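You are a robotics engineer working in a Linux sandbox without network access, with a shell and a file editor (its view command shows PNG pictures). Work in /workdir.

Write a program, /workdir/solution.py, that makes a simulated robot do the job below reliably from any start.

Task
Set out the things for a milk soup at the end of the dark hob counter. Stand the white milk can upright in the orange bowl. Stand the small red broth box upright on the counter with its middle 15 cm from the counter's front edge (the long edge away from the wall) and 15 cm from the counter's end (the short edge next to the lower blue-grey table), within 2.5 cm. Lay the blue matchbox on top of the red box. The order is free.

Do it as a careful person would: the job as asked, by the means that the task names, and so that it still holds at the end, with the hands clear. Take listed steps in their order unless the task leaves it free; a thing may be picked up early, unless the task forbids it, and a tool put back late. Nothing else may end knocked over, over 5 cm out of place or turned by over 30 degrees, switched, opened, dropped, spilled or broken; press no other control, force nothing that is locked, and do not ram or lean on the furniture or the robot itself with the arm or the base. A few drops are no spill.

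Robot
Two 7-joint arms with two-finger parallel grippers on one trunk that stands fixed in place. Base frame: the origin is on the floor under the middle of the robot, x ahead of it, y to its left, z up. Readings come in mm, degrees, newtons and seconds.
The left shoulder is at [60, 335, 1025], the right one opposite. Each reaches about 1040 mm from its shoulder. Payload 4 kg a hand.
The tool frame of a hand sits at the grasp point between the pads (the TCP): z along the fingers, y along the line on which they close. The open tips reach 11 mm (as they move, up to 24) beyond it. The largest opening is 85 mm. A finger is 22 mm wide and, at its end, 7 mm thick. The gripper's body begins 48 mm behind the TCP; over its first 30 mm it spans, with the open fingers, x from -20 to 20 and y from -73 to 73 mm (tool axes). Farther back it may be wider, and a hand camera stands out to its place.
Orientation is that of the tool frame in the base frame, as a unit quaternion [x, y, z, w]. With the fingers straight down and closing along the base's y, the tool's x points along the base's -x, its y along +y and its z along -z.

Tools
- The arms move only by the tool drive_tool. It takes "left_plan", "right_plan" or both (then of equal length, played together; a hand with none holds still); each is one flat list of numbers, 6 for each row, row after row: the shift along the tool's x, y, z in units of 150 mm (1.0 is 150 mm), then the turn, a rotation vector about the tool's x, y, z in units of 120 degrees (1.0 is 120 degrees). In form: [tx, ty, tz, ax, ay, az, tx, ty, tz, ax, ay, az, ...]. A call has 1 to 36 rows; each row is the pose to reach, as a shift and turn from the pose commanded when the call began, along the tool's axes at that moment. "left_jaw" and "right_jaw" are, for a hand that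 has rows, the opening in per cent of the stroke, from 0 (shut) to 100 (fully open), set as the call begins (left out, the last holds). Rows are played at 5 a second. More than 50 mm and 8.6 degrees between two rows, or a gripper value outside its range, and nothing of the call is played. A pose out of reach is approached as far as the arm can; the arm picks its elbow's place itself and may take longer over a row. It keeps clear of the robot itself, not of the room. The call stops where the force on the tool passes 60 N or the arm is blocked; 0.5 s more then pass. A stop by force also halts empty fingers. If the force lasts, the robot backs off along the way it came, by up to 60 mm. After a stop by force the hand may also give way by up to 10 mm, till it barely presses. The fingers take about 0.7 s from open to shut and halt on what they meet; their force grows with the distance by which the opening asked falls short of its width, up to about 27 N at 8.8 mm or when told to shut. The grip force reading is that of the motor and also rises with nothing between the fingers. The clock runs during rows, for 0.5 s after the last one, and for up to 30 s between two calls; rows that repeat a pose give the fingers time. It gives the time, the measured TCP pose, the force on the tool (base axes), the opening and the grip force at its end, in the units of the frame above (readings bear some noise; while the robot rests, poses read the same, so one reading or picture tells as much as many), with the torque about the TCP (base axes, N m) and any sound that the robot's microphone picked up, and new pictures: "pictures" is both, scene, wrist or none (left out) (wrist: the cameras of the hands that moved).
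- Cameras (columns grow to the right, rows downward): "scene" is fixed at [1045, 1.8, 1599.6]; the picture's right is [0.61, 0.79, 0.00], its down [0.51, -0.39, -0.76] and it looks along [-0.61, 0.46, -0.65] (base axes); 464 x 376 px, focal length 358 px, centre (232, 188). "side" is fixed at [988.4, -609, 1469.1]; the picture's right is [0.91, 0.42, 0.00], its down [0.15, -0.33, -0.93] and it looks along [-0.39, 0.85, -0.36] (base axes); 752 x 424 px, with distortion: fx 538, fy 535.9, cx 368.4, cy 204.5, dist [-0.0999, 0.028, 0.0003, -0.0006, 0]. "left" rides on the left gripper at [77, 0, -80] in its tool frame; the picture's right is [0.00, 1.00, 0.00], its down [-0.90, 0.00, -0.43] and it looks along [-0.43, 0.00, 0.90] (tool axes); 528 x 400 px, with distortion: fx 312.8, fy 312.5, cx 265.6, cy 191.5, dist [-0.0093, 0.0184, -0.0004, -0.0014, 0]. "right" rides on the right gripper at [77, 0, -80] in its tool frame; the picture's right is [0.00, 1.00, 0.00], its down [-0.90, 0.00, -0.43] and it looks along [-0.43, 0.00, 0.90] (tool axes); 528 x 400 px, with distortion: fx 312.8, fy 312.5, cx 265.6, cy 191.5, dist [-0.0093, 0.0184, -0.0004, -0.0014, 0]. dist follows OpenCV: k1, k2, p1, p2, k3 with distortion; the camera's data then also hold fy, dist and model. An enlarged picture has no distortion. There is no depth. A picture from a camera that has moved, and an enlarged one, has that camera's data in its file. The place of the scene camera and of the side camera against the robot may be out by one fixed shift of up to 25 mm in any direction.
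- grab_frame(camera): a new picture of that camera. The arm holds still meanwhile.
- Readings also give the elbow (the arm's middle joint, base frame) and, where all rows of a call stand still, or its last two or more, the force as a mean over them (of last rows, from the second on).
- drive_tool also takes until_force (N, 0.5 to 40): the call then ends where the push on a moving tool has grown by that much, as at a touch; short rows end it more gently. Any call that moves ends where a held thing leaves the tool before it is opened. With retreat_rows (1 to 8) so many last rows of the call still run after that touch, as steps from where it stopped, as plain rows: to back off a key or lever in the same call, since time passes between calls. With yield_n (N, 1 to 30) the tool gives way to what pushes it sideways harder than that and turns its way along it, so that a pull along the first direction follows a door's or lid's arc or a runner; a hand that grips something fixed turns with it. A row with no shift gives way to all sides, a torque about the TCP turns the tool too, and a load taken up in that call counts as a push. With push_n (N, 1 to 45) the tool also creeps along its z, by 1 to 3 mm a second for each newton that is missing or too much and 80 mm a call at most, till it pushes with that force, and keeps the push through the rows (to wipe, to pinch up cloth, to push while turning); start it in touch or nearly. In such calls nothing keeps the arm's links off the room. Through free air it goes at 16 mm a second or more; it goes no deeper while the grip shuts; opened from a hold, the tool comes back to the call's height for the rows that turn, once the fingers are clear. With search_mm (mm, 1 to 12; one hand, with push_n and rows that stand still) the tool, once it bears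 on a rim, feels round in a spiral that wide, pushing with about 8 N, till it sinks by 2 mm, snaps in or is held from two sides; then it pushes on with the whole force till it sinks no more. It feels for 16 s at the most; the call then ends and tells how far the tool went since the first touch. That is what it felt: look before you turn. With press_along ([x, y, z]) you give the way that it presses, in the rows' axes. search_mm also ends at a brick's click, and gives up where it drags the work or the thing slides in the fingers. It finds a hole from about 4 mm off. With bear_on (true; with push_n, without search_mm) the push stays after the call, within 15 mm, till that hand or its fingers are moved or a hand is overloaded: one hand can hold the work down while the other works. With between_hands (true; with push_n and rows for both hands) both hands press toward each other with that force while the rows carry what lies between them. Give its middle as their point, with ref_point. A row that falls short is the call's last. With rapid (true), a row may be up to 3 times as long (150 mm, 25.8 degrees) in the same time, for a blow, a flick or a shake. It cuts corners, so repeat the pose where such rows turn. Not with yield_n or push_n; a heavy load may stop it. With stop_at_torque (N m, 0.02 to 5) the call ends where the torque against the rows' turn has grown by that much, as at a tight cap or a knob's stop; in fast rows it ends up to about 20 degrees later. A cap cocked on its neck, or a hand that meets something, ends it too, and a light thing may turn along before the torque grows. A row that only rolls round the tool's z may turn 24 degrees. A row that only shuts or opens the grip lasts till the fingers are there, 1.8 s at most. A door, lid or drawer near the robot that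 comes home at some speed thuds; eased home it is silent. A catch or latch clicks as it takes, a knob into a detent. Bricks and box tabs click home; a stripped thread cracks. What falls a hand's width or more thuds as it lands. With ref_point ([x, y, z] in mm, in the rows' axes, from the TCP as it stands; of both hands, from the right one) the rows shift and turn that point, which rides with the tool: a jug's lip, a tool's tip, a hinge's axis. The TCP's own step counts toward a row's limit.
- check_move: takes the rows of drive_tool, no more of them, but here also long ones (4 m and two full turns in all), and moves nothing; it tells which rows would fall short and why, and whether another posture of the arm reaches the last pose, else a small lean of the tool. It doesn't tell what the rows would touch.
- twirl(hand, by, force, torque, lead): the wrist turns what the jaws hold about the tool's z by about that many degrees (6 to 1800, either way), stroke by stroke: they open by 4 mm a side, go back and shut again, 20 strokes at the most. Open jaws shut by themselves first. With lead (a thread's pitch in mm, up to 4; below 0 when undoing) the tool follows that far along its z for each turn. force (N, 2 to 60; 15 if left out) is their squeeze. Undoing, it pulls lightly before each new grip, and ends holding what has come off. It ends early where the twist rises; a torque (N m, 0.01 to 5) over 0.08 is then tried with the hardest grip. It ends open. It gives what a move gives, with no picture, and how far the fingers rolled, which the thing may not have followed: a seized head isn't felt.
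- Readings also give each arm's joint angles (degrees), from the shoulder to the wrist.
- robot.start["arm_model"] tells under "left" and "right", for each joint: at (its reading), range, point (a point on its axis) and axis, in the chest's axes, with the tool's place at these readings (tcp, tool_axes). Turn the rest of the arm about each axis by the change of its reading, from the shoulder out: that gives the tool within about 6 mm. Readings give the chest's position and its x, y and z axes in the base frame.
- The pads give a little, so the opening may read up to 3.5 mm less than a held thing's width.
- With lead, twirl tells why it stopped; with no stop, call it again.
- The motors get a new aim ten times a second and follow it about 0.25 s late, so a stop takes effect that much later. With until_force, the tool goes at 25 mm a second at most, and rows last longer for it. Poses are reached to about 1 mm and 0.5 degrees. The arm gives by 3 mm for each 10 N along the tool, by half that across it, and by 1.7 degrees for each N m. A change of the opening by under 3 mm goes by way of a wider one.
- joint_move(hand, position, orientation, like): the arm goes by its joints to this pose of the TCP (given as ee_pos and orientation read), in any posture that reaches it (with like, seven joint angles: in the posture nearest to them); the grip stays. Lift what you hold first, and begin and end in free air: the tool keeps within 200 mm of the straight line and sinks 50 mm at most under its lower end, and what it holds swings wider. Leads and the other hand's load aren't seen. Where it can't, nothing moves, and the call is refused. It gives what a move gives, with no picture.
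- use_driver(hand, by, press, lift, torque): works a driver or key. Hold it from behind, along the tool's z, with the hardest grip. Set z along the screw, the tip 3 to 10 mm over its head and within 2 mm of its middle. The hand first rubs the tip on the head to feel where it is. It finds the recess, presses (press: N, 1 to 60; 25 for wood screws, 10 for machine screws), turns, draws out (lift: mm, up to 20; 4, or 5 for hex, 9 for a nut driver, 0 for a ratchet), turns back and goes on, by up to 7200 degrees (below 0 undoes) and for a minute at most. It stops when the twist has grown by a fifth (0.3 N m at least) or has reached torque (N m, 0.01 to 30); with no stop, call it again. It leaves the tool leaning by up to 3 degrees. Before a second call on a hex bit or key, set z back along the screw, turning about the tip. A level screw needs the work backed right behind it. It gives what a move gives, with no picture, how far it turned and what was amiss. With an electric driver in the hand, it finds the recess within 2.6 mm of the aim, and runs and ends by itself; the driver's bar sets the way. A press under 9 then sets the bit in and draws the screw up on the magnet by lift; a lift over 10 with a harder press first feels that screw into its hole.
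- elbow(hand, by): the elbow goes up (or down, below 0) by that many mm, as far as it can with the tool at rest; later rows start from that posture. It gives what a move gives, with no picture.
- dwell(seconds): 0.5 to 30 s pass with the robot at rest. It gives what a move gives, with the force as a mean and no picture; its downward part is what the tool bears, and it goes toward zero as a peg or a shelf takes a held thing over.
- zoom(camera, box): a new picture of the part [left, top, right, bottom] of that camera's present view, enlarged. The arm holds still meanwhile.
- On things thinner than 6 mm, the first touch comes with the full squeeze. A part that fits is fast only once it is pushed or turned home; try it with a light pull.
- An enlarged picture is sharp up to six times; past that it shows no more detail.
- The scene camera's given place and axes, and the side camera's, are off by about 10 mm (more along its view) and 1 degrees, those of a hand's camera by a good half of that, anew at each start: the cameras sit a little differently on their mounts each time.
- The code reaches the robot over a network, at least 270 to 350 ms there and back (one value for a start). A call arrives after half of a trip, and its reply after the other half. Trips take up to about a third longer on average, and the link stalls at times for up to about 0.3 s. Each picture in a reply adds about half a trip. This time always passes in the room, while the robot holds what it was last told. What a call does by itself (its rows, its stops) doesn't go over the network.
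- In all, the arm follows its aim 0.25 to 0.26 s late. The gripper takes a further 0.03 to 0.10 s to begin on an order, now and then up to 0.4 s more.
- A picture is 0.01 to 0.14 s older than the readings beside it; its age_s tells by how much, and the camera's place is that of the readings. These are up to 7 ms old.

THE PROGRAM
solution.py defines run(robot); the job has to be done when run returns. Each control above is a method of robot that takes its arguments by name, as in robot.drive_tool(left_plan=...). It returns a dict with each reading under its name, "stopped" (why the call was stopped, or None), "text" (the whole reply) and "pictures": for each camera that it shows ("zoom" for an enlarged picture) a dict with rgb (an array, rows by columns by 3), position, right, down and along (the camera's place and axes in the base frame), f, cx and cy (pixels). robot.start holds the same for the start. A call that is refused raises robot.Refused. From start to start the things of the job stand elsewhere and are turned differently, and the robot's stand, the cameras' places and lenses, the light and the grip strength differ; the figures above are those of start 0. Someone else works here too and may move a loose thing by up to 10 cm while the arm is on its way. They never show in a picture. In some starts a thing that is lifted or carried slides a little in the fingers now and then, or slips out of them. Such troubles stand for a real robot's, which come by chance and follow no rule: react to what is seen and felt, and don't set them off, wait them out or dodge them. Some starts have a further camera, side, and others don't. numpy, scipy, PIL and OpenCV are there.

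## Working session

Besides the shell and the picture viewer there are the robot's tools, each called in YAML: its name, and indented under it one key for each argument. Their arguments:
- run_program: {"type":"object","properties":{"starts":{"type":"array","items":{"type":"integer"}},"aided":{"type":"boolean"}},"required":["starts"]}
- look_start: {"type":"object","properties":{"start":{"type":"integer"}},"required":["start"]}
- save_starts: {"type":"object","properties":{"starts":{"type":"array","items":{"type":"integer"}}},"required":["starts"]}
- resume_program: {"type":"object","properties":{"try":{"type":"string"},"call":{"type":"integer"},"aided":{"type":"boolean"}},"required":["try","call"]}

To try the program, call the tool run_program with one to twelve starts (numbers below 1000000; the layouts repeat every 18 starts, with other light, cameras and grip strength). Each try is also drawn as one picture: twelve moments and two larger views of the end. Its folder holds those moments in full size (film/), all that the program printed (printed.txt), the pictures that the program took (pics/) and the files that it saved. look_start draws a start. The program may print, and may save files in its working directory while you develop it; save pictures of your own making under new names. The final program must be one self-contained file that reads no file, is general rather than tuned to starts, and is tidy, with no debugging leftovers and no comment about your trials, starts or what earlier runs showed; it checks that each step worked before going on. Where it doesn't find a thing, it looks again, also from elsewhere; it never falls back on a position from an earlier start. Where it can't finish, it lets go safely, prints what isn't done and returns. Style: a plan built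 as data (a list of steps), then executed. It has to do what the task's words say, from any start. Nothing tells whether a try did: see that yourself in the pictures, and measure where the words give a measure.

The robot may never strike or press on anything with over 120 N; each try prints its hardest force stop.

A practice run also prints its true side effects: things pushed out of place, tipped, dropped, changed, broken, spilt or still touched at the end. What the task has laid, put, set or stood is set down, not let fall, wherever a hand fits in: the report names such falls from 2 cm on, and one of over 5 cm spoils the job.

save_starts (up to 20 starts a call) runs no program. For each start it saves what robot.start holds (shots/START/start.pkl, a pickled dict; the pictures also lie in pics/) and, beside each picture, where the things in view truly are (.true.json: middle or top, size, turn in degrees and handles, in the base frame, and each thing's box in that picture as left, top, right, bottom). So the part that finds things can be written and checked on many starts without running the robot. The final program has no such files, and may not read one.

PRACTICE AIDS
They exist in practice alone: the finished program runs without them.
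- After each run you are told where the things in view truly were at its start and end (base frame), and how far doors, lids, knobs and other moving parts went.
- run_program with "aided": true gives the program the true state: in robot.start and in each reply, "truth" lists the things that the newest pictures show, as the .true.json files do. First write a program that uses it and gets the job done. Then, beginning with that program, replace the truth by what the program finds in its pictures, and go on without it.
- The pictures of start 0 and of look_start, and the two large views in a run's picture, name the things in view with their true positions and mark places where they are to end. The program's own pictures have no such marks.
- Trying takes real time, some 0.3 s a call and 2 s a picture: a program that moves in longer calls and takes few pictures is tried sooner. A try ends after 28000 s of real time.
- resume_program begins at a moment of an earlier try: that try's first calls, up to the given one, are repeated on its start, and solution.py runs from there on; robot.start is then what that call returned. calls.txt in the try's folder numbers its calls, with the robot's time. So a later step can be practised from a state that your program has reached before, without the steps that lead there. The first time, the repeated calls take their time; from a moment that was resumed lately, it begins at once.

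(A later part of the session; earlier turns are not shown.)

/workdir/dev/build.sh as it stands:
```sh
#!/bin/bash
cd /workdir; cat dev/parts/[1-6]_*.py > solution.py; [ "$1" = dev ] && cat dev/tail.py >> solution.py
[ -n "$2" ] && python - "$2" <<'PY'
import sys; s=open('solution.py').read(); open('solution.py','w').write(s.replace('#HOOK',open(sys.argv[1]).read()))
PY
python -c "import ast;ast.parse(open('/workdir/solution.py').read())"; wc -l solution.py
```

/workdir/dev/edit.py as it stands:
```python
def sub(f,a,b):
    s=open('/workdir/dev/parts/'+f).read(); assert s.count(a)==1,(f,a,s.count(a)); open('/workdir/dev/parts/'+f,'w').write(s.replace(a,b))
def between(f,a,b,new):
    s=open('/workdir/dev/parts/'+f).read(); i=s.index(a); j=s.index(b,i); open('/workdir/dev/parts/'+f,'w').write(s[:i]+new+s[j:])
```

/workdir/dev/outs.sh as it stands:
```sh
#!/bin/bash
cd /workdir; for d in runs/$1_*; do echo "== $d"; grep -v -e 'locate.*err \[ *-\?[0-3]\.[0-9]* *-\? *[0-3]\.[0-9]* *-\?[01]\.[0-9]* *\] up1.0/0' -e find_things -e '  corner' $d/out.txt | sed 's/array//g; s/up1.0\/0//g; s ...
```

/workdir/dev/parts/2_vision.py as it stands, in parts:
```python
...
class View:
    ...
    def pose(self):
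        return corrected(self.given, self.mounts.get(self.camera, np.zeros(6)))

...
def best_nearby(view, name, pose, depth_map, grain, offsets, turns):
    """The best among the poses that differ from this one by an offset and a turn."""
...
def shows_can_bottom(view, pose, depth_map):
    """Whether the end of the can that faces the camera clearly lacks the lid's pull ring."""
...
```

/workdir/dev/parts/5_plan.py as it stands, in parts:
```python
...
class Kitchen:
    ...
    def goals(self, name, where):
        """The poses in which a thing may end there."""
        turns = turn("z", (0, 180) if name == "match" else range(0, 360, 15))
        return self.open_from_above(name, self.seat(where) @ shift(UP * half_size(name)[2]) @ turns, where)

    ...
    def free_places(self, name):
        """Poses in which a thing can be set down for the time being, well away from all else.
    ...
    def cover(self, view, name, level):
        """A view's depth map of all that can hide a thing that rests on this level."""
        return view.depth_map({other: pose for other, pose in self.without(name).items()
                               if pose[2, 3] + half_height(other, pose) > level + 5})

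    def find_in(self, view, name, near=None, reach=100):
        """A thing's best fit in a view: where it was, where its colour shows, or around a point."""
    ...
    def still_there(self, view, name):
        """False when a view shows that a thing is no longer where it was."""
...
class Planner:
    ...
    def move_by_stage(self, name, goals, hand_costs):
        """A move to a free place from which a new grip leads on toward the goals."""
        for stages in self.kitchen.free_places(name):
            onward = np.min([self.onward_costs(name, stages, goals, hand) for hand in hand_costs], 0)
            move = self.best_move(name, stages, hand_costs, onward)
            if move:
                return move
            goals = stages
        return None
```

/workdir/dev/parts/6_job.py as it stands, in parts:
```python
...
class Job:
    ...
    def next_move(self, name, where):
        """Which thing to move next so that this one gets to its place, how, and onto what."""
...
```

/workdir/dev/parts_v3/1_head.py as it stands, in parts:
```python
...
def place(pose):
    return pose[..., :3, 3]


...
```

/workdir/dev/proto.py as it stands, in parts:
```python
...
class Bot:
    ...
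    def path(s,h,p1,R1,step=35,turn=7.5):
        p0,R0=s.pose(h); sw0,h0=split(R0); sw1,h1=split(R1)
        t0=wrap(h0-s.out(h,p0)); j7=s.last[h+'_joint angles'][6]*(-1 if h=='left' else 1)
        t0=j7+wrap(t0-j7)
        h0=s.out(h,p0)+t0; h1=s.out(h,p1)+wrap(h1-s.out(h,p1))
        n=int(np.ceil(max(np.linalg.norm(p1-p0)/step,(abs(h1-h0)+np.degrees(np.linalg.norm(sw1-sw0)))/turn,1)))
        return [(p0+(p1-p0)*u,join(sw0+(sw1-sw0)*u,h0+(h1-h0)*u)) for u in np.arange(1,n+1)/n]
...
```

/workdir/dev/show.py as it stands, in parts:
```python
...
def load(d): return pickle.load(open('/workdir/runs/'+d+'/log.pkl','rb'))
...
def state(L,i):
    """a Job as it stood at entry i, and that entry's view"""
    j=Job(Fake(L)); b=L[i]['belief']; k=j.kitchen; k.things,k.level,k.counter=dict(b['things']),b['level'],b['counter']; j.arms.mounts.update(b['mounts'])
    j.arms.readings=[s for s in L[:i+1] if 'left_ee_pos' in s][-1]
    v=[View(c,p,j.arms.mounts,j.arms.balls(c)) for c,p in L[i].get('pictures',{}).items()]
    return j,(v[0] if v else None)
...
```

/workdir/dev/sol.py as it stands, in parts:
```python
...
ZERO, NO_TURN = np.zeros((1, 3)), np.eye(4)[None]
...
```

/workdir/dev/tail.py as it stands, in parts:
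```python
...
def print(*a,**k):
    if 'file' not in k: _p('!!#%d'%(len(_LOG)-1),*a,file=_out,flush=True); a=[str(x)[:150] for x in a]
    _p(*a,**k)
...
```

```bash
cd /workdir/dev; python - <<'E'
from edit import *
sub('5_plan.py','for stages in self.kitchen.free_places(name):','for stages in filter(len, self.kitchen.free_places(name)):')
E
cd /workdir; python - <<'E'
import sys,time; sys.path.insert(0,'dev')
from show import *
np.set_printoptions(precision=1,suppress=True,linewidth=220)
L=load('023_start48004'); j,v=state(L,124); print('spot goals with the bowl on it',len(j.kitchen.goals('broth','spot')))
L=load('023_start42005')
for i in (155,157,210):
    j,v=state(L,i); f=j.kitchen.find_in(v,'can',place(j.kitchen.things['can'])); print(i,f.pose[2,2],f.match)
j.kitchen.things['can']=f.pose; t=time.time()
n,m,w=j.next_move('can','bowl'); print(n,w,m and (m.hand,m.goal),time.time()-t)
j,v=state(L,90); print([ (len(g),np.unique(place(g).round(),axis=0)[:,:2].tolist()) for g in j.kitchen.free_places('can')])
# no upright can may be taken for upside down; every layout must keep its goals
R=pickle.load(open('dev/lid.pkl','rb')); bad=0; cur=None
for r in R:
    if r[0]!=cur: cur=r[0]; L=load(cur)
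    j,v=state(L,r[1]); p=j.kitchen.things['can']; b=shows_can_bottom(v,p,j.kitchen.cover(v,'can',900))
    if b!=(r[2]>175): print('wrong',r[:3])
for d in sorted(glob.glob('runs/01[05]_*')+glob.glob('runs/022_*')):
    L=load(d[5:]); i=[i for i,r in enumerate(L) if 'pick' in r['stack']][0]; j,_=state(L,i); k=j.kitchen
    print(d[5:],len(k.goals('can','bowl')),len(k.goals('broth','spot')),len(k.goals('match','broth')),[len(k.free_places(n)[0]) for n in ('can','broth','match')],end=' | ')
E
```

```text
spot goals with the bowl on it 0
155 -1.0 0.926087
157 -1.0 0.8836191
210 -1.0 0.9142545
can None ('right', array([[  0.5,  -0. ,   0.9, 432.5],
       [  0.9,   0. ,  -0.5,   1.5],
       [  0. ,   1. ,   0. , 936.7],
       [  0. ,   0. ,   0. ,   1. ]])) 2.18277907371521
[(60, [[432.0, -208.0], [432.0, -138.0], [502.0, -208.0], [502.0, -138.0], [502.0, -68.0]]), (60, [[432.0, -208.0], [432.0, -138.0], [502.0, -208.0], [502.0, -138.0], [502.0, -68.0]])]
010_start10 24 24 2 [60, 60, 60] | 010_start11 24 24 2 [60, 60, 60] | 010_start12 24 24 2 [60, 60, 60] | 010_start14 24 24 2 [60, 60, 60] | 010_start15 24 24 2 [60, 60, 60] | 010_start16 24 24 2 [60, 60, 60] | 010_start17 24 24 2 [60, 60, 60] | 010_start4 24 24 2 [60, 60, 60] | 015_start19001 24 24 2 [60, 60, 60] | 015_start19004 24 24 2 [60, 60, 60] | 015_start19012 24 24 2 [60, 60, 60] | 015_start21003 24 24 2 [60, 60, 60] | 015_start21011 24 24 2 [60, 60, 60] | 015_start22002 24 24 2 [60, 60, 60] | 015_start22013 24 24 2 [60, 60, 60] | 015_start23005 24 24 2 [60, 60, 60] | 022_start31003 24 24 2 [60, 60, 60] | 022_start32007 24 24 2 [60, 60, 60] | 022_start33010 24 24 2 [60, 60, 60] | 022_start34012 24 24 2 [60, 60, 60] | 022_start36015 24 24 2 [60, 60, 60] | 022_start37016 24 24 2 [60, 60, 60] | 022_start420445 24 24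 2 [60, 60, 60] | 022_start694124 24 24 2 [60, 60, 60] | 022_start779953 24 24 2 [60, 60, 60] | 
```

```bash
cd /workdir; dev/build.sh dev dev/hook_all.py
```

```text
1636 solution.py
```

run_program:
  starts: [42005,42012,42017,48004,48009,45013,44016,46006]
  aided: true

```text
start 42005: the program ran to its end; ended at 705 s after 236 calls; force stops 0; side effects: none; picture: runs/025_start42005/film.png
truly, at the start (base frame, mm): evaporated milk can middle [861.0, -127.0, 950.0], turned -3.0 degrees; melamine bowl middle [652.0, -178.0, 931.0], turned -66.0 degrees; broth cube box middle [548.0, 28.0, 925.0], turned -180.0 degrees; hob counter end top top [620.0, -70.0, 900.0], turned -180.0 degrees; safety match box middle [397.0, 8.0, 908.0], turned 159.0 degrees
truly, at the end (base frame, mm): evaporated milk can middle [651.0, -176.0, 954.0], turned -128.0 degrees; melamine bowl middle [651.0, -177.0, 931.0], turned -66.0 degrees; broth cube box middle [483.0, -148.0, 925.0], turned -150.0 degrees; hob counter end top top [620.0, -70.0, 900.0], turned -180.0 degrees; safety match box middle [482.0, -148.0, 958.0], turned -150.0 degrees; far hob left knob middle [570.0, 588.0, 917.0], turned to 0.0 degrees (shut 0.0, open 160.0); far hob right knob middle [570.0, 492.0, 917.0], turned to 0.0 degrees (shut 0.0, open 160.0); utensil caddy middle [430.0, -670.0, 790.0], turned -180.0 degrees
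truly, parts that move: far hob right knob turns from 0 (shut) to 160 (open) degrees: 0 at the start, 0 to 0 on the way, 0 at the end; far hob left knob turns from 0 (shut) to 160 (open) degrees: 0 at the start, 0 to 0 on the way, 0 at the end
Done: the can stands in the bowl, the broth box on its spot and the matchbox lies on top.

start 42012: the program ran to its end; ended at 485 s after 166 calls; force stops 0; side effects: none; picture: runs/025_start42012/film.png
truly, at the start (base frame, mm): evaporated milk can middle [864.0, 567.0, 950.0], turned -55.0 degrees; melamine bowl middle [710.0, 434.0, 931.0], turned -79.0 degrees; broth cube box middle [539.0, 569.0, 925.0], turned -135.0 degrees; hob counter end top top [523.0, 424.0, 900.0], turned -135.0 degrees; safety match box middle [462.0, 525.0, 908.0], turned -85.0 degrees
truly, at the end (base frame, mm): evaporated milk can middle [710.0, 434.0, 954.0], turned -96.0 degrees; melamine bowl middle [710.0, 434.0, 931.0], turned -79.0 degrees; broth cube box middle [482.0, 271.0, 925.0], turned 165.0 degrees; hob counter end top top [523.0, 424.0, 900.0], turned -135.0 degrees; safety match box middle [481.0, 270.0, 958.0], turned 165.0 degrees; agar powder box middle [645.0, 716.0, 950.0], turned -135.0 degrees; wok turner middle [681.0, 747.0, 1492.0], turned -45.0 degrees
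truly, parts that move: far hob right knob turns from 0 (shut) to 160 (open) degrees: 0 at the start, 0 to 0 on the way, 0 at the end
Setback in put match broth: the left hand was stopped: stopped in row 20 (left hand): the held thing left the tool; the commanded pose is now the meas
Done: the can stands in the bowl, the broth box on its spot and the matchbox lies on top.

start 42017: the program ran to its end; ended at 797 s after 273 calls; force stops 0; side effects: none; picture: runs/025_start42017/film.png
truly, at the start (base frame, mm): evaporated milk can middle [916.0, -47.0, 950.0], turned 112.0 degrees; melamine bowl middle [547.0, 46.0, 931.0], turned 102.0 degrees; broth cube box middle [678.0, 165.0, 925.0], turned 180.0 degrees; hob counter end top top [670.0, -20.0, 900.0], turned 180.0 degrees; safety match box middle [480.0, 165.0, 908.0], turned 180.0 degrees; far hob right knob middle [620.0, 541.0, 917.0], turned to 0.0 degrees (shut 0.0, open 160.0)
truly, at the end (base frame, mm): evaporated milk can middle [546.0, 50.0, 954.0], turned -151.0 degrees; melamine bowl middle [546.0, 50.0, 931.0], turned 102.0 degrees; broth cube box middle [531.0, -98.0, 925.0], turned 165.0 degrees; hob counter end top top [670.0, -20.0, 900.0], turned 180.0 degrees; safety match box middle [530.0, -97.0, 958.0], turned 164.0 degrees; far hob right knob middle [620.0, 541.0, 917.0], turned to 0.0 degrees (shut 0.0, open 160.0); far hob left knob middle [620.0, 638.0, 917.0], turned to 0.0 degrees (shut 0.0, open 160.0); utensil caddy middle [480.0, -620.0, 790.0], turned 180.0 degrees
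truly, parts that move: far hob right knob turns from 0 (shut) to 160 (open) degrees: 0 at the start, 0 to 0 on the way, 0 at the end; far hob left knob turns from 0 (shut) to 160 (open) degrees: 0 at the start, 0 to 0 on the way, 0 at the end
Setback in put can bowl: the right hand was stopped: stopped in row 7 (right hand): the held thing left the tool; the commanded pose is now the measur
Setback in put can bowl: the white milk can slid in the fingers
Setback in put broth spot: the red broth box has moved
Done: the can stands in the bowl, the broth box on its spot and the matchbox lies on top.

start 48004: the program ran to its end; ended at 450 s after 140 calls; force stops 0; side effects: bowl was pushed out of place; picture: runs/025_start48004/film.png
truly, at the start (base frame, mm): evaporated milk can middle [774.0, -112.0, 950.0], turned -38.0 degrees; melamine bowl middle [623.0, 0.0, 931.0], turned 180.0 degrees; broth cube box middle [554.0, 129.0, 925.0], turned 180.0 degrees; hob counter end top top [620.0, 30.0, 900.0], turned 180.0 degrees; safety match box middle [469.0, 152.0, 908.0], turned 143.0 degrees
truly, at the end (base frame, mm): evaporated milk can middle [496.0, -72.0, 954.0], turned -113.0 degrees; melamine bowl middle [496.0, -72.0, 931.0], turned 176.0 degrees; broth cube box middle [554.0, 129.0, 925.0], turned 180.0 degrees; hob counter end top top [620.0, 30.0, 900.0], turned 180.0 degrees; safety match box middle [469.0, 152.0, 908.0], turned 143.0 degrees; far hob right knob middle [570.0, 591.0, 917.0], turned to 0.0 degrees (shut 0.0, open 160.0); far hob left knob middle [570.0, 688.0, 917.0], turned to 0.0 degrees (shut 0.0, open 160.0); utensil caddy middle [430.0, -570.0, 790.0], turned 180.0 degrees
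truly, parts that move: far hob right knob turns from 0 (shut) to 160 (open) degrees: 0 at the start, 0 to 0 on the way, 0 at the end; far hob left knob turns from 0 (shut) to 160 (open) degrees: 0 at the start, 0 to 0 on the way, 0 at the end
Setback in put can bowl: dropped on purpose
Setback in put broth spot: something else is in the place of the red broth box
Setback in put broth spot: something else is in the place of the red broth box
Setback in put broth spot: something else is in the place of the red broth box
Setback in put broth spot: something else is in the place of the red broth box
Setback in put broth spot: something else is in the place of the red broth box
Setback in put broth spot: something else is in the place of the red broth box
Setback in put broth spot: something else is in the place of the red broth box
Setback in put broth spot: something else is in the place of the red broth box
Not done: put broth spot
Not done: put match broth

start 48009: the program ran to its end; ended at 555 s after 190 calls; force stops 0; side effects: bowl was pushed out of place; picture: runs/025_start48009/film.png
truly, at the start (base frame, mm): evaporated milk can middle [928.0, -210.0, 950.0], turned -100.0 degrees; melamine bowl middle [705.0, -219.0, 931.0], turned 43.0 degrees; broth cube box middle [684.0, 31.0, 925.0], turned 180.0 degrees; hob counter end top top [620.0, -70.0, 900.0], turned 180.0 degrees; safety match box middle [516.0, 60.0, 908.0], turned 126.0 degrees
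truly, at the end (base frame, mm): evaporated milk can middle [772.0, -283.0, 954.0], turned 96.0 degrees; melamine bowl middle [773.0, -283.0, 931.0], turned 77.0 degrees; broth cube box middle [483.0, -148.0, 925.0], turned -105.0 degrees; hob counter end top top [620.0, -70.0, 900.0], turned 180.0 degrees; safety match box middle [484.0, -146.0, 958.0], turned 76.0 degrees; far hob left knob middle [570.0, 588.0, 917.0], turned to 0.0 degrees (shut 0.0, open 160.0); far hob right knob middle [570.0, 491.0, 917.0], turned to 0.0 degrees (shut 0.0, open 160.0); utensil caddy middle [430.0, -670.0, 790.0], turned 180.0 degrees
truly, parts that move: far hob right knob turns from 0 (shut) to 160 (open) degrees: 0 at the start, 0 to 0 on the way, 0 at the end; far hob left knob turns from 0 (shut) to 160 (open) degrees: 0 at the start, 0 to 0 on the way, 0 at the end
Setback in put can bowl: the white milk can has moved
Setback in put can bowl: dropped on purpose
Done: the can stands in the bowl, the broth box on its spot and the matchbox lies on top.

start 45013: the program ran to its end; ended at 507 s after 175 calls; force stops 0; side effects: evap was dropped, not set down; evaporated milk can was let fall 8 cm into its place; picture: runs/025_start45013/film.png
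truly, at the start (base frame, mm): evaporated milk can middle [802.0, -195.0, 950.0], turned -95.0 degrees; melamine bowl middle [623.0, -90.0, 931.0], turned 87.0 degrees; broth cube box middle [589.0, 61.0, 925.0], turned 180.0 degrees; hob counter end top top [620.0, -20.0, 900.0], turned 180.0 degrees; safety match box middle [498.0, 47.0, 908.0], turned 72.0 degrees
truly, at the end (base frame, mm): evaporated milk can middle [627.0, -92.0, 954.0], turned -75.0 degrees; melamine bowl middle [627.0, -93.0, 931.0], turned 80.0 degrees; broth cube box middle [482.0, -98.0, 925.0], turned 105.0 degrees; hob counter end top top [620.0, -20.0, 900.0], turned 180.0 degrees; safety match box middle [485.0, -98.0, 958.0], turned 104.0 degrees; far hob right knob middle [570.0, 541.0, 917.0], turned to 0.0 degrees (shut 0.0, open 160.0); far hob left knob middle [570.0, 638.0, 917.0], turned to 0.0 degrees (shut 0.0, open 160.0); utensil caddy middle [430.0, -620.0, 790.0], turned 180.0 degrees
truly, parts that move: far hob right knob turns from 0 (shut) to 160 (open) degrees: 0 at the start, 0 to 0 on the way, 0 at the end; far hob left knob turns from 0 (shut) to 160 (open) degrees: 0 at the start, 0 to 0 on the way, 0 at the end
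Setback in put can bowl: dropped on purpose
Setback in put broth spot: the red broth box has moved
Done: the can stands in the bowl, the broth box on its spot and the matchbox lies on top.

start 44016: the program ran to its end; ended at 458 s after 159 calls; force stops 0; side effects: none; picture: runs/025_start44016/film.png
truly, at the start (base frame, mm): evaporated milk can middle [911.0, -61.0, 950.0], turned 8.0 degrees; melamine bowl middle [757.0, -63.0, 931.0], turned 11.0 degrees; broth cube box middle [637.0, 128.0, 925.0], turned 180.0 degrees; hob counter end top top [670.0, -20.0, 900.0], turned 180.0 degrees; safety match box middle [520.0, 113.0, 908.0], turned -78.0 degrees
truly, at the end (base frame, mm): evaporated milk can middle [756.0, -64.0, 954.0], turned 21.0 degrees; melamine bowl middle [757.0, -63.0, 931.0], turned 11.0 degrees; broth cube box middle [531.0, -98.0, 925.0], turned 135.0 degrees; hob counter end top top [670.0, -20.0, 900.0], turned 180.0 degrees; safety match box middle [532.0, -97.0, 958.0], turned -45.0 degrees; far hob right knob middle [620.0, 541.0, 917.0], turned to 0.0 degrees (shut 0.0, open 160.0); far hob left knob middle [620.0, 638.0, 917.0], turned to 0.0 degrees (shut 0.0, open 160.0); utensil caddy middle [480.0, -620.0, 790.0], turned 180.0 degrees
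truly, parts that move: far hob right knob turns from 0 (shut) to 160 (open) degrees: 0 at the start, 0 to 0 on the way, 0 at the end; far hob left knob turns from 0 (shut) to 160 (open) degrees: 0 at the start, 0 to 0 on the way, 0 at the end
Setback in put can bowl: dropped on purpose
Done: the can stands in the bowl, the broth box on its spot and the matchbox lies on top.

start 46006: the program ran to its end; ended at 800 s after 251 calls; force stops 0; side effects: matches tipped; picture: runs/025_start46006/film.png
truly, at the start (base frame, mm): evaporated milk can middle [774.0, -112.0, 950.0], turned -38.0 degrees; melamine bowl middle [623.0, 0.0, 931.0], turned 180.0 degrees; broth cube box middle [554.0, 129.0, 925.0], turned 180.0 degrees; hob counter end top top [620.0, 30.0, 900.0], turned 180.0 degrees; safety match box middle [469.0, 152.0, 908.0], turned 143.0 degrees
truly, at the end (base frame, mm): evaporated milk can middle [622.0, 2.0, 954.0], turned -53.0 degrees; melamine bowl middle [622.0, 1.0, 931.0], turned 180.0 degrees; broth cube box middle [484.0, -50.0, 925.0], turned -150.0 degrees; hob counter end top top [620.0, 30.0, 900.0], turned 180.0 degrees; safety match box middle [434.0, 170.0, 918.0], turned 90.0 degrees; far hob right knob middle [570.0, 591.0, 917.0], turned to 0.0 degrees (shut 0.0, open 160.0); far hob left knob middle [570.0, 688.0, 917.0], turned to 0.0 degrees (shut 0.0, open 160.0); utensil caddy middle [430.0, -570.0, 790.0], turned 180.0 degrees; mesh food cover middle [740.0, -630.0, 868.0], turned 180.0 degrees
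truly, parts that move: far hob right knob turns from 0 (shut) to 160 (open) degrees: 0 at the start, 0 to 0 on the way, 0 at the end; far hob left knob turns from 0 (shut) to 160 (open) degrees: 0 at the start, 0 to 0 on the way, 0 at the end
Setback in put match broth: the blue matchbox has moved
Setback in put match broth: the red broth box has moved
Setback in put match broth: dropped on purpose
Setback in put match broth: the blue matchbox has moved
Setback in put match broth: the blue matchbox has moved
Setback in put match broth: the blue matchbox has moved
Setback in put match broth: the blue matchbox has moved
Setback in put match broth: the blue matchbox has moved
Not done: put match broth
```

```bash
cd /workdir; dev/outs.sh 025 | awk '/^==/{p=($2~/45013|46006/)} p' | cut -c1-170; grep -n "left the tool" runs/*/out.txt | cut -c1-140
```

```text
== runs/025_start45013
#9 t32 locate ('bowl', 'left', 'err [-5.3 -2.   0. ] ') 
#13 t42 locate ('match', 'left', 'err [-5.7  1.8  0. ] ') 
#38 t125 calibrate (['left', 'right'], 15, '898.6') 
#45 t157 find_corner corner err [ 2.5  2.5 -1.4] 0.0 
#56 t204 feel_counter ('900.1',  [('bowl', 'err [-0.1  1.1  0.1] '), ('broth', 'err [0.1 0.8 0.1] '), ('match', 'err [-0.   0.9  0.1] '), ('agar', 'err [0.6 1.3 0.1] '), 
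#60 t217 best_move can right w74 tilt 30>30 off [-1.5  0.  18.6] strain 0.0 0.0 crowd 0.0 0.0 
#69 t234 watch_load ('can', 'slid 0', 'err [ 1.9 -0.3 -0.2] ') 
#69 t234 stopover 148 from goal, 61 from start 
#71 t239 watch_load ('can', 'slid 0', 'err [1.6 0.5 0.1] ') 
---- dropped can 20
!!#76 Setback in put can bowl: dropped on purpose
#78 t262 recover  
#84 t278 best_move can left w74 tilt 22>22 off [-1.   0.6 18.8] strain 0.0 0.0 crowd 0.0 0.0 
#93 t298 watch_load ('can', 'slid 0', 'err [ 0.6 -0.4  1.1] ') 
#93 t298 stopover None 
#96 t302 watch_load ('can', 'slid 0', 'err [ 0.8 -0.8  1.2] ') 
#99 t309 watch_load ('can', 'slid 0', 'err [ 1.2 -0.6  1. ] ') 
#99 t309 lower 0.9 
#107 t328 best_move broth left w30 tilt 10>10 off [-0.8  0.   4.4] strain 0.0 0.0 crowd 0.0 0.0 
!!#111 Setback in put broth spot: the red broth box has moved
#113 t349 recover  
#117 t359 best_move broth left w30 tilt 10>10 off [ 3.4  0.  19.2] strain 0.0 0.0 crowd 0.0 0.0 
#126 t384 watch_load ('broth', 'slid 0', 'err [-0.6  0.1  0.6] ') 
#128 t390 watch_load ('broth', 'slid 0', 'err [0.6 0.8 0.5] up1.0/1') 
#131 t396 watch_load ('broth', 'slid 0', 'err [-0.   0.4  0.7] ') 
#131 t396 lower 0.6 
#139 t414 best_move match right w36 tilt -0>-0 off [ 0. -0. 24.] strain 0.0 0.2 crowd 0.0 1.8 
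#149 t442 watch_load ('match', 'slid 0', 'err [0.9 0.3 0.2] ') 
#149 t442 stopover 103 from goal, 42 from start 
#151 t446 watch_load ('match', 'slid 0', 'err [-0.3  0.6 -0.4] ') 
#154 t452 watch_load ('match', 'slid 0', 'err [-0.6  1.1 -0.1] up1.0/1') 
#157 t458 watch_load ('match', 'slid 0', 'err [-0.4  1.1 -0.1] ') 
#157 t458 lower -0.2 
!!#175 Done: the can stands in the bowl, the broth box on its spot and the matchbox lies on top.
peak MB 261 cpu 94
== runs/025_start46006
#10 t34 locate ('bowl', 'left', 'err [2.  4.8 0. ] ') 
#13 t46 locate ('broth', 'right', 'err [ 2.8 -8.4  0. ] ') 
#15 t51 locate ('match', 'right', 'err [ 3.4 -7.4  0. ] ') 
#40 t130 calibrate (['left', 'right'], 15, '899.5') 
#46 t153 find_corner corner err [ 2.5  0.5 -0.5] 0.0 
#57 t202 feel_counter ('899.9',  [('bowl', 'err [-0.3 -0.7 -0.1] '), ('broth', 'err [ 0.2 -0.6 -0.1] '), ('match', 'err [-0.7 -0.1 -0.1] '), ('agar', 'err [-0.2 -1.1 -0.1
#61 t216 best_move can left w74 tilt 45>45 off [-1.5  1.5 22.1] strain 0.0 0.1 crowd 0.0 0.0 
#70 t234 watch_load ('can', 'slid 0', 'err [ 2.1 -1.2 -1.2] ') 
#70 t234 stopover 142 from goal, 47 from start 
#72 t238 watch_load ('can', 'slid 0', 'err [ 1.2 -2.6 -1.8] ') 
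#75 t246 watch_load ('can', 'slid 0', 'err [ 1.6 -1.9 -1.8] ') 
#78 t254 watch_load ('can', 'slid 0', 'err [ 0.9 -2.1 -1.1] ') 
#78 t254 lower -1.0 
#87 t281 best_move broth right w30 tilt 20>20 off [-1.5  0.   4.2] strain 0.1 0.0 crowd 0.0 0.0 
#95 t300 watch_load ('broth', 'slid 0', 'err [-1.5  0.5  1.3] ') 
#97 t306 watch_load ('broth', 'slid 0', 'err [-1.1 -0.4  0.6] ') 
#100 t312 watch_load ('broth', 'slid 0', 'err [-1.3 -0.3  1.5] ') 
#100 t312 lower 1.6 
#108 t332 best_move match left w36 tilt -0>-0 off [-0.  0. 24.] strain 0.0 0.2 crowd 0.0 1.8 
!!#114 Setback in put match broth: the blue matchbox has moved
#116 t362 recover  
#123 t384 best_move match right w55 tilt -0>-0 off [-0. -0. 21.] strain 0.0 0.3 crowd 0.0 2.1 
#132 t404 watch_load ('match', 'slid 0', 'err [ 1.2  1.4 -0.3] ') 
#132 t404 stopover 71 from goal, 141 from start 
#134 t408 watch_load ('match', 'slid 0', 'err [-1.2  2.1  0.1] ') 
!!#135 Setback in put match broth: the red broth box has moved
#138 t416 watch_load ('match', 'slid 0', 'err [-0.8  2.   0.2] ') 
#138 t416 lower 0.3 
#142 t430 recover  
#146 t441 best_move match left w55 tilt -0>-0 off [ 0.  0. 21.] strain 0.0 0.0 crowd 0.0 2.1 
#155 t461 watch_load ('match', 'slid 0', 'err [ 0.3 -0.8  1.1] ') 
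#155 t461 stopover 64 from goal, 3 from start 
#157 t464 watch_load ('match', 'slid 0', 'err [ 0.3 -0.7  0.9] up1.0/1') 
---- dropped match 25
!!#162 Setback in put match broth: dropped on purpose
#164 t485 recover  
#168 t496 locate ('match', 'left', 'err [-0.1  0.3 -0.1] up-1.0/180') 
#168 t496 best_move match None 
#168 t496 best_move match None 
#168 t496 best_move match right w55 tilt -30>60 off [ -0.  -10.5 -18.2] strain 0.2 0.3 crowd 0.0 0.0 
#177 t527 watch_load ('match', 'slid 0', 'err [-1.5  2.5  1.2] up-1.0/180') 
#179 t535 watch_load ('match', 'slid 0', 'err [-1.6 -0.2  2.4] up0.0/90') 
#182 t540 watch_load ('match', 'slid 0', 'err [-1.5 -0.   2.4] up0.0/90') 
#182 t540 lower 2.5 
#188 t556 locate ('match', 'right', 'err [-0.8 -0.5 -0.1] up0.0/90') 
#188 t556 best_move match None 
#188 t556 best_move match left w55 tilt -30>60 off [-0.  -8.5 15.3] strain 0.0 0.5 crowd 0.0 0.0 
!!#193 Setback in put match broth: the blue matchbox has moved
#195 t585 recover  
#200 t603 locate ('match', 'right', 'err [-0.8 -0.2 -0.1] up0.0/90') 
#200 t603 best_move match None 
#200 t603 best_move match left w55 tilt -30>60 off [-0.  -8.5 15.3] strain 0.0 1.5 crowd 0.0 0.0 
!!#205 Setback in put match broth: the blue matchbox has moved
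#207 t632 recover  
#212 t650 locate ('match', 'right', 'err [-0.8 -0.2 -0.1] up0.0/90') 
#212 t650 best_move match None 
#212 t650 best_move match left w55 tilt -30>60 off [-0.  -8.5 15.3] strain 0.0 0.5 crowd 0.0 0.0 
!!#217 Setback in put match broth: the blue matchbox has moved
#219 t680 recover  
#224 t698 locate ('match', 'right', 'err [-0.8 -0.2 -0.1] up0.0/90') 
#224 t698 best_move match None 
#224 t698 best_move match left w55 tilt -30>60 off [-0.  -8.5 15.3] strain 0.0 1.5 crowd 0.0 0.0 
!!#229 Setback in put match broth: the blue matchbox has moved
#231 t727 recover  
#236 t745 locate ('match', 'right', 'err [-0.8 -0.2 -0.1] up0.0/90') 
#236 t745 best_move match None 
#236 t745 best_move match left w55 tilt -30>60 off [-0.  -8.5 15.3] strain 0.0 1.5 crowd 0.0 0.0 
!!#241 Setback in put match broth: the blue matchbox has moved
#243 t774 recover  
!!#251 Not done: put match broth
peak MB 289 cpu 124
runs/007_start8/out.txt:11:!!#63 Setback in put can bowl: the right hand was stopped: stopped in row 13 (right hand): the held thing left th
runs/011_start1001/out.txt:43:!!#140 Setback in put match broth: the right hand was stopped: stopped in row 13 (right hand): the held thing 
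runs/012_start16004/out.txt:18:!!#63 Setback in put can bowl: the right hand was stopped: stopped in row 12 (right hand): the held thing lef
runs/012_start16004/out.txt:25:!!#80 Setback in put can bowl: the left hand was stopped: stopped in row 10 (left hand): the held thing left 
runs/012_start17007/out.txt:23:!!#78 Setback in put can bowl: the right hand was stopped: stopped in row 14 (right hand): the held thing lef
runs/013_start18011/out.txt:39:!!#123 Setback in put match broth: the right hand was stopped: stopped in row 13 (right hand): the held thing
runs/022_start31003/out.txt:27:!!#94 Setback in put can bowl: the right hand was stopped: stopped in row 4 (right hand): the held thing left
runs/022_start31003/out.txt:52:!!#159 Setback in put match broth: the right hand was stopped: stopped in row 14 (right hand): the held thing
runs/025_start42012/out.txt:41:!!#121 Setback in put match broth: the left hand was stopped: stopped in row 20 (left hand): the held thing l
runs/025_start42017/out.txt:43:!!#137 Setback in put can bowl: the right hand was stopped: stopped in row 7 (right hand): the held thing lef
```

```bash
cd /workdir; python - <<'E'
import sys; sys.path.insert(0,'dev')
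from show import *
np.set_printoptions(precision=1,suppress=True,linewidth=220)
L=load('025_start46006')
for i in list(range(124,136))+list(range(188,194)):
    r=L[i]
    if not r.get('pictures'): continue
    j,v=state(L,i); k=j.kitchen; n='broth' if i<140 else 'match'
    known=k.things[n]; here=best_nearby(v,n,known,k.cover(v,n,k.level),2,ZERO,NO_TURN); f=k.find_in(v,n,place(known),reach=0)
    print(i,v.camera,r['stack'][-3:-1],n,place(known),'here m%.2f s%.2f | fit m%.2f s%.2f sc%.2f'%(here.match,here.seen,f.match,f.seen,f.score),f.pose is not None and place(f.pose),k.still_there(v,n),[t['centre'] for t in r['truth'] if n[:4] in t['name']])
L=load('025_start45013')
for i in range(72,102):
    r=L[i]; print(i,r['stack'][-3:-1],[(t['centre'],t['tilt']) for t in r['truth'] if 'milk' in t['name'] or 'bowl' in t['name']])
E
python dev/show.py 025_start46006:124,132,134,135,191,193,205,217
```

```text
124 scene ['transfer', 'load_onto'] broth [483.8 -50.2 924.9] here m0.29 s1.00 | fit m0.66 s1.00 sc0.69 [497.  -70.2 924.9] False [[484.0, -50.0, 925.0]]
126 right ['load_onto', 'pick'] broth [483.8 -50.2 924.9] here m0.33 s0.01 | fit m0.00 s0.00 sc-1.00 False True [[484.0, -50.0, 925.0]]
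128 right ['load_onto', 'pick'] broth [483.8 -50.2 924.9] here m0.00 s0.00 | fit m0.00 s0.00 sc-1.00 False True [[484.0, -50.0, 925.0]]
130 right ['load_onto', 'pick'] broth [483.8 -50.2 924.9] here m0.00 s0.00 | fit m0.00 s0.00 sc-1.00 False True [[484.0, -50.0, 925.0]]
132 right ['g', 'watch_load'] broth [483.8 -50.2 924.9] here m0.00 s0.00 | fit m0.00 s0.00 sc-1.00 False True [[484.0, -50.0, 925.0]]
134 right ['g', 'watch_load'] broth [483.8 -50.2 924.9] here m0.51 s0.32 | fit m0.86 s0.28 sc0.48 [471.  -56.8 924.9] False [[484.0, -50.0, 925.0]]
135 scene ['transfer', 'load_onto'] broth [483.8 -50.2 924.9] here m0.28 s1.00 | fit m0.65 s1.00 sc0.68 [497.  -70.2 924.9] False [[484.0, -50.0, 925.0]]
188 right ['locate', 'look'] match [432.5 170.5 917.9] here m0.88 s1.00 | fit m0.89 s1.00 sc0.92 [433.2 169.5 917.9] True [[434.0, 170.0, 918.0]]
191 left ['transfer', 'pick'] match [433.2 169.5 917.9] here m0.58 s1.00 | fit m0.53 s1.00 sc0.56 [433.  169.8 917.9] True [[434.0, 170.0, 918.0]]
193 left ['transfer', 'pick'] match [433.2 169.5 917.9] here m0.20 s0.91 | fit m0.34 s0.75 sc0.34 [419.2 180.5 917.9] False [[434.0, 170.0, 918.0]]
72 ['transfer', 'load_onto'] [([749.0, -165.0, 973.0], 0), ([623.0, -90.0, 931.0], 0)]
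73 ['load_onto', '_bring'] [([630.0, -83.0, 1042.0], 0), ([623.0, -90.0, 931.0], 0)]
74 ['set_jaws', 'move'] [([628.0, -95.0, 954.0], 0), ([628.0, -95.0, 931.0], 0)]
75 ['_bring', 'move'] [([628.0, -95.0, 954.0], 0), ([628.0, -95.0, 931.0], 0)]
76 ['set_jaws', 'move'] [([628.0, -95.0, 954.0], 0), ([628.0, -95.0, 931.0], 0)]
77 ['clear_hands', 'park'] [([628.0, -95.0, 954.0], 0), ([628.0, -95.0, 931.0], 0)]
78 ['clear_hands', 'park'] [([628.0, -95.0, 954.0], 0), ([628.0, -95.0, 931.0], 0)]
79 ['look', 'travel'] [([628.0, -95.0, 954.0], 0), ([628.0, -95.0, 931.0], 0)]
80 ['locate', 'look'] [([628.0, -95.0, 954.0], 0), ([628.0, -95.0, 931.0], 0)]
81 ['look', 'travel'] [([628.0, -95.0, 954.0], 0), ([628.0, -95.0, 931.0], 0)]
82 ['locate', 'look'] [([628.0, -95.0, 954.0], 0), ([628.0, -95.0, 931.0], 0)]
83 ['look', 'travel'] [([628.0, -95.0, 954.0], 0), ([628.0, -95.0, 931.0], 0)]
84 ['locate', 'look'] [([628.0, -95.0, 954.0], 0), ([628.0, -95.0, 931.0], 0)]
85 ['transfer', 'load_onto'] [([628.0, -95.0, 954.0], 0), ([628.0, -95.0, 931.0], 0)]
86 ['pick', 'travel'] [([628.0, -95.0, 954.0], 0), ([628.0, -95.0, 931.0], 0)]
87 ['load_onto', 'pick'] [([628.0, -95.0, 954.0], 0), ([628.0, -95.0, 931.0], 0)]
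88 ['pick', 'move'] [([628.0, -95.0, 954.0], 0), ([628.0, -95.0, 931.0], 0)]
89 ['load_onto', 'pick'] [([628.0, -95.0, 954.0], 0), ([628.0, -95.0, 931.0], 0)]
90 ['set_jaws', 'move'] [([628.0, -94.0, 954.0], 0), ([628.0, -95.0, 931.0], 0)]
91 ['load_onto', 'pick'] [([628.0, -94.0, 954.0], 0), ([628.0, -95.0, 931.0], 0)]
92 ['pick', 'move'] [([628.0, -95.0, 976.0], 0), ([627.0, -94.0, 931.0], 0)]
93 ['g', 'watch_load'] [([628.0, -95.0, 976.0], 0), ([627.0, -94.0, 931.0], 0)]
94 ['transfer', 'load_onto'] [([628.0, -95.0, 976.0], 0), ([627.0, -94.0, 931.0], 0)]
95 ['_bring', 'bring_over'] [([626.0, -91.0, 1001.0], 0), ([627.0, -94.0, 931.0], 0)]
96 ['g', 'watch_load'] [([626.0, -91.0, 1001.0], 0), ([627.0, -94.0, 931.0], 0)]
97 ['lower', 'move'] [([629.0, -92.0, 961.0], 0), ([627.0, -94.0, 931.0], 0)]
98 ['lower', 'move'] [([627.0, -92.0, 954.0], 0), ([627.0, -93.0, 931.0], 0)]
99 ['g', 'watch_load'] [([627.0, -92.0, 954.0], 0), ([627.0, -93.0, 931.0], 0)]
100 ['set_jaws', 'move'] [([627.0, -92.0, 954.0], 0), ([627.0, -93.0, 931.0], 0)]
101 ['let_go', 'move'] [([627.0, -92.0, 954.0], 0), ([627.0, -93.0, 931.0], 0)]
```

View /workdir/pics/t1.png

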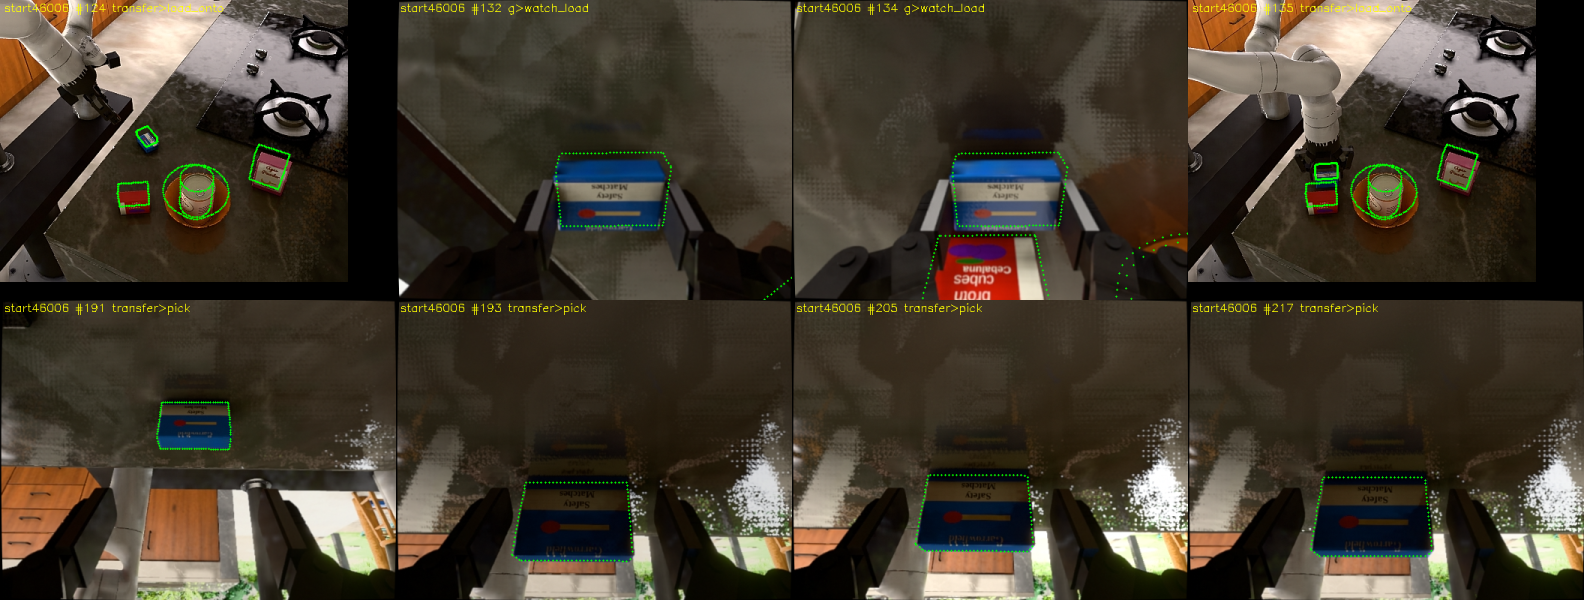

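```bash
cd /workdir; dev/outs.sh 023 | awk '/^==/{p=($2~/45002/)} p' | cut -c1-170 | sed -n 7,26p; python - <<'E'
import sys; sys.path.insert(0,'dev')
from show import *
np.set_printoptions(precision=0,suppress=True,linewidth=220)
L=load('023_start45002')
for i,r in enumerate(L):
    if 'set_jaws' in r['stack'] and '_bring' in r['stack']: print(i,[(t['centre'],t['tilt']) for t in r['truth'] if 'milk' in t['name'] or 'bowl' in t['name']])
print('--- real slips')
for d in sorted(glob.glob('runs/0*_start*')):
    try: L=load(d[5:])
    except Exception: continue
    for i,r in enumerate(L):
        if r.get('stopped') and 'left the tool' in r['stopped']:
            h='left' if '(left' in r['stopped'] else 'right'
            R=[s for s in L[:i] if 't' in s and h+'_ee_pos' in s]
            g=[s for s in R if s['call'][1].get(h+'_jaw')==0][-1]
            print(d[5:],i,r['stack'][-4:-1],'gap',g[h+'_finger_gap'],'s since grip %.1f'%(r['t']-g['t']),'moved',np.array(r[h+'_ee_pos'])-g[h+'_ee_pos'],r['stopped'][:17])
E
grep -l "left the tool\|slipped\|slid in" runs/*/printed.txt | wc -l; ls -d runs/0*_start* | wc -l
```

```text
#63 t214 best_move can right w74 tilt 68>68 off [-2.  -2.  29.1] strain 0.1 0.0 crowd 0.0 0.0 
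#72 t232 watch_load ('can', 'slid 0', 'err [-1.  -1.2  1.8] ') 
#72 t232 stopover 142 from goal, 59 from start 
#74 t236 watch_load ('can', 'slid 0', 'err [-1.5 -0.9  1.1] ') 
---- dropped can 20
!!#79 Setback in put can bowl: dropped on purpose
!!#80 The right arm keeps its posture: it found no way there; nothing moved
#80 t258 recover  
#88 t280 best_move can left w74 tilt 30>30 off [-1.3  0.8 18.6] strain 0.0 0.0 crowd 0.0 0.0 
#97 t298 watch_load ('can', 'slid 0', 'err [-1.3  0.9  0.2] ') 
#97 t298 stopover None 
#100 t303 watch_load ('can', 'slid 0', 'err [-2.   0.7  0.2] ') 
#103 t310 watch_load ('can', 'slid 0', 'err [-1.9  0.8  0.1] ') 
#103 t310 lower 0.1 
#112 t335 best_move broth right w30 tilt 30>30 off [-3.   0.   5.2] strain 0.1 0.1 crowd 0.0 0.0 
#122 t373 watch_load ('broth', 'slid 0', 'err [-0.8 -0.4 -0.3] ') 
#124 t378 watch_load ('broth', 'slid 0', 'err [-0.2 -0.4 -0.6] ') 
#127 t384 watch_load ('broth', 'slid 0', 'err [-0.3 -0.2 -0.1] ') 
#127 t384 lower -0.1 
#137 t415 best_move match right w55 tilt 10>10 off [ 0.   3.9 22.2] strain 0.0 0.2 crowd 0.0 2.4 
77 [([723.0, -43.0, 954.0], 0), ([722.0, -44.0, 931.0], 0)]
79 [([723.0, -43.0, 954.0], 0), ([722.0, -44.0, 931.0], 0)]
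--- real slips
007_start8 63 ['transfer', 'bring_over', 'travel'] gap 73.6 s since grip 7.2 moved [-156.   17.   82.] stopped in row 13
011_start1001 140 ['transfer', 'bring_over', 'travel'] gap 35.3 s since grip 6.2 moved [  75. -133.   82.] stopped in row 13
012_start16004 63 ['put', 'transfer', '_bring'] gap 73.9 s since grip 6.4 moved [-99. -13.  91.] stopped in row 12
012_start16004 80 ['_bring', 'bring_over', 'travel'] gap 73.7 s since grip 6.0 moved [-48. 116.  71.] stopped in row 10
012_start17007 78 ['_bring', 'bring_over', 'travel'] gap 73.8 s since grip 7.5 moved [-184.   85.   57.] stopped in row 14
013_start18011 123 ['_bring', 'bring_over', 'travel'] gap 35.3 s since grip 6.2 moved [  75. -133.   81.] stopped in row 13
022_start31003 94 ['attempt', 'g', 'recover'] gap 0.0 s since grip 4.7 moved [-49.  16.   0.] stopped in row 4 
022_start31003 159 ['load_onto', '_bring', 'bring_over'] gap 35.3 s since grip 7.4 moved [ 18. -70.  16.] stopped in row 14
025_start42012 121 ['load_onto', '_bring', 'bring_over'] gap 35.4 s since grip 8.8 moved [  13. -158.   21.] stopped in row 20
025_start42017 137 ['transfer', '_bring', 'bring_over'] gap 73.3 s since grip 6.7 moved [  2.  -3. 105.] stopped in row 7 
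11
153
```

```bash
cd /workdir; ls -d runs/*694124*; for d in runs/0{19,20,21}_start694124; do [ -d $d ] && { echo == $d; ls $d; cat $d/printed.txt | cut -c1-220; }; done; grep -h "side effects" -r runs/*/*.txt 2>/dev/null | sort | uniq -c | head; python - <<'E'
import sys; sys.path.insert(0,'dev')
from show import *
for d,a,b in (('023_start45002',75,106),('025_start42017',133,142)):
    L=load(d)
    for i in range(a,b):
        r=L[i]
        if 't' in r and 'left_ee_pos' in r: print(d[4:],i,r['stack'][-3:-1],[(t['centre'],t['tilt']) for t in r['truth'] if 'milk' in t['name']])
E
```

```text
runs/020_start694124
runs/021_start694124
runs/022_start694124
== runs/020_start694124
calls.txt
film
film.png
pics
printed.txt
solution.py
Setback in put can bowl: the right hand was stopped: stopped in row 19 (right hand): the held thing left the tool; the commanded pose is now the measured one
Setback in put can bowl: the white milk can slid in the fingers
Setback in put broth spot: the red broth box has moved
Done: the can stands in the bowl, the broth box on its spot and the matchbox lies on top.
== runs/021_start694124
calls.txt
film
film.png
log.pkl
out.txt
pics
printed.txt
solution.py
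Setback in put can bowl: the fingers did not get hold of the white milk can
Setback in put can bowl: the white milk can met something 43 mm too high
While putting it back: the right hand fell short by 22 mm and 2 degrees
Setback in put can bowl: the right hand fell short by 19 mm and 2 degrees
Done: the can stands in the bowl, the broth box on its spot and the matchbox lies on top.
start45002 76 ['load_onto', '_bring'] [([718.0, -47.0, 1066.0], 0)]
start45002 77 ['set_jaws', 'move'] [([723.0, -43.0, 954.0], 0)]
start45002 78 ['_bring', 'move'] [([723.0, -43.0, 954.0], 0)]
start45002 79 ['set_jaws', 'move'] [([723.0, -43.0, 954.0], 0)]
start45002 80 ['clear_hands', 'park'] [([723.0, -43.0, 954.0], 0)]
start45002 81 ['look', 'travel'] [([723.0, -43.0, 954.0], 0)]
start45002 83 ['look', 'travel'] [([723.0, -43.0, 954.0], 0)]
start45002 85 ['look', 'travel'] [([723.0, -43.0, 954.0], 0)]
start45002 87 ['look', 'travel'] [([723.0, -43.0, 954.0], 0)]
start45002 90 ['pick', 'travel'] [([723.0, -43.0, 954.0], 0)]
start45002 92 ['pick', 'move'] [([723.0, -43.0, 954.0], 0)]
start45002 94 ['set_jaws', 'move'] [([724.0, -43.0, 954.0], 0)]
start45002 96 ['pick', 'move'] [([724.0, -42.0, 975.0], 0)]
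start45002 99 ['_bring', 'bring_over'] [([724.0, -44.0, 1002.0], 0)]
start45002 101 ['lower', 'move'] [([724.0, -42.0, 963.0], 0)]
start45002 102 ['lower', 'move'] [([723.0, -43.0, 954.0], 0)]
start45002 104 ['set_jaws', 'move'] [([723.0, -43.0, 954.0], 0)]
start45002 105 ['let_go', 'move'] [([723.0, -43.0, 954.0], 0)]
start42017 133 ['set_jaws', 'move'] [([548.0, 49.0, 954.0], 180)]
start42017 135 ['pick', 'move'] [([548.0, 49.0, 975.0], 180)]
start42017 137 ['_bring', 'bring_over'] [([546.0, 49.0, 954.0], 180)]
start42017 138 ['clear_hands', 'park'] [([546.0, 49.0, 954.0], 180)]
start42017 139 ['look', 'travel'] [([546.0, 49.0, 954.0], 180)]
start42017 141 ['look', 'travel'] [([546.0, 49.0, 954.0], 180)]
```

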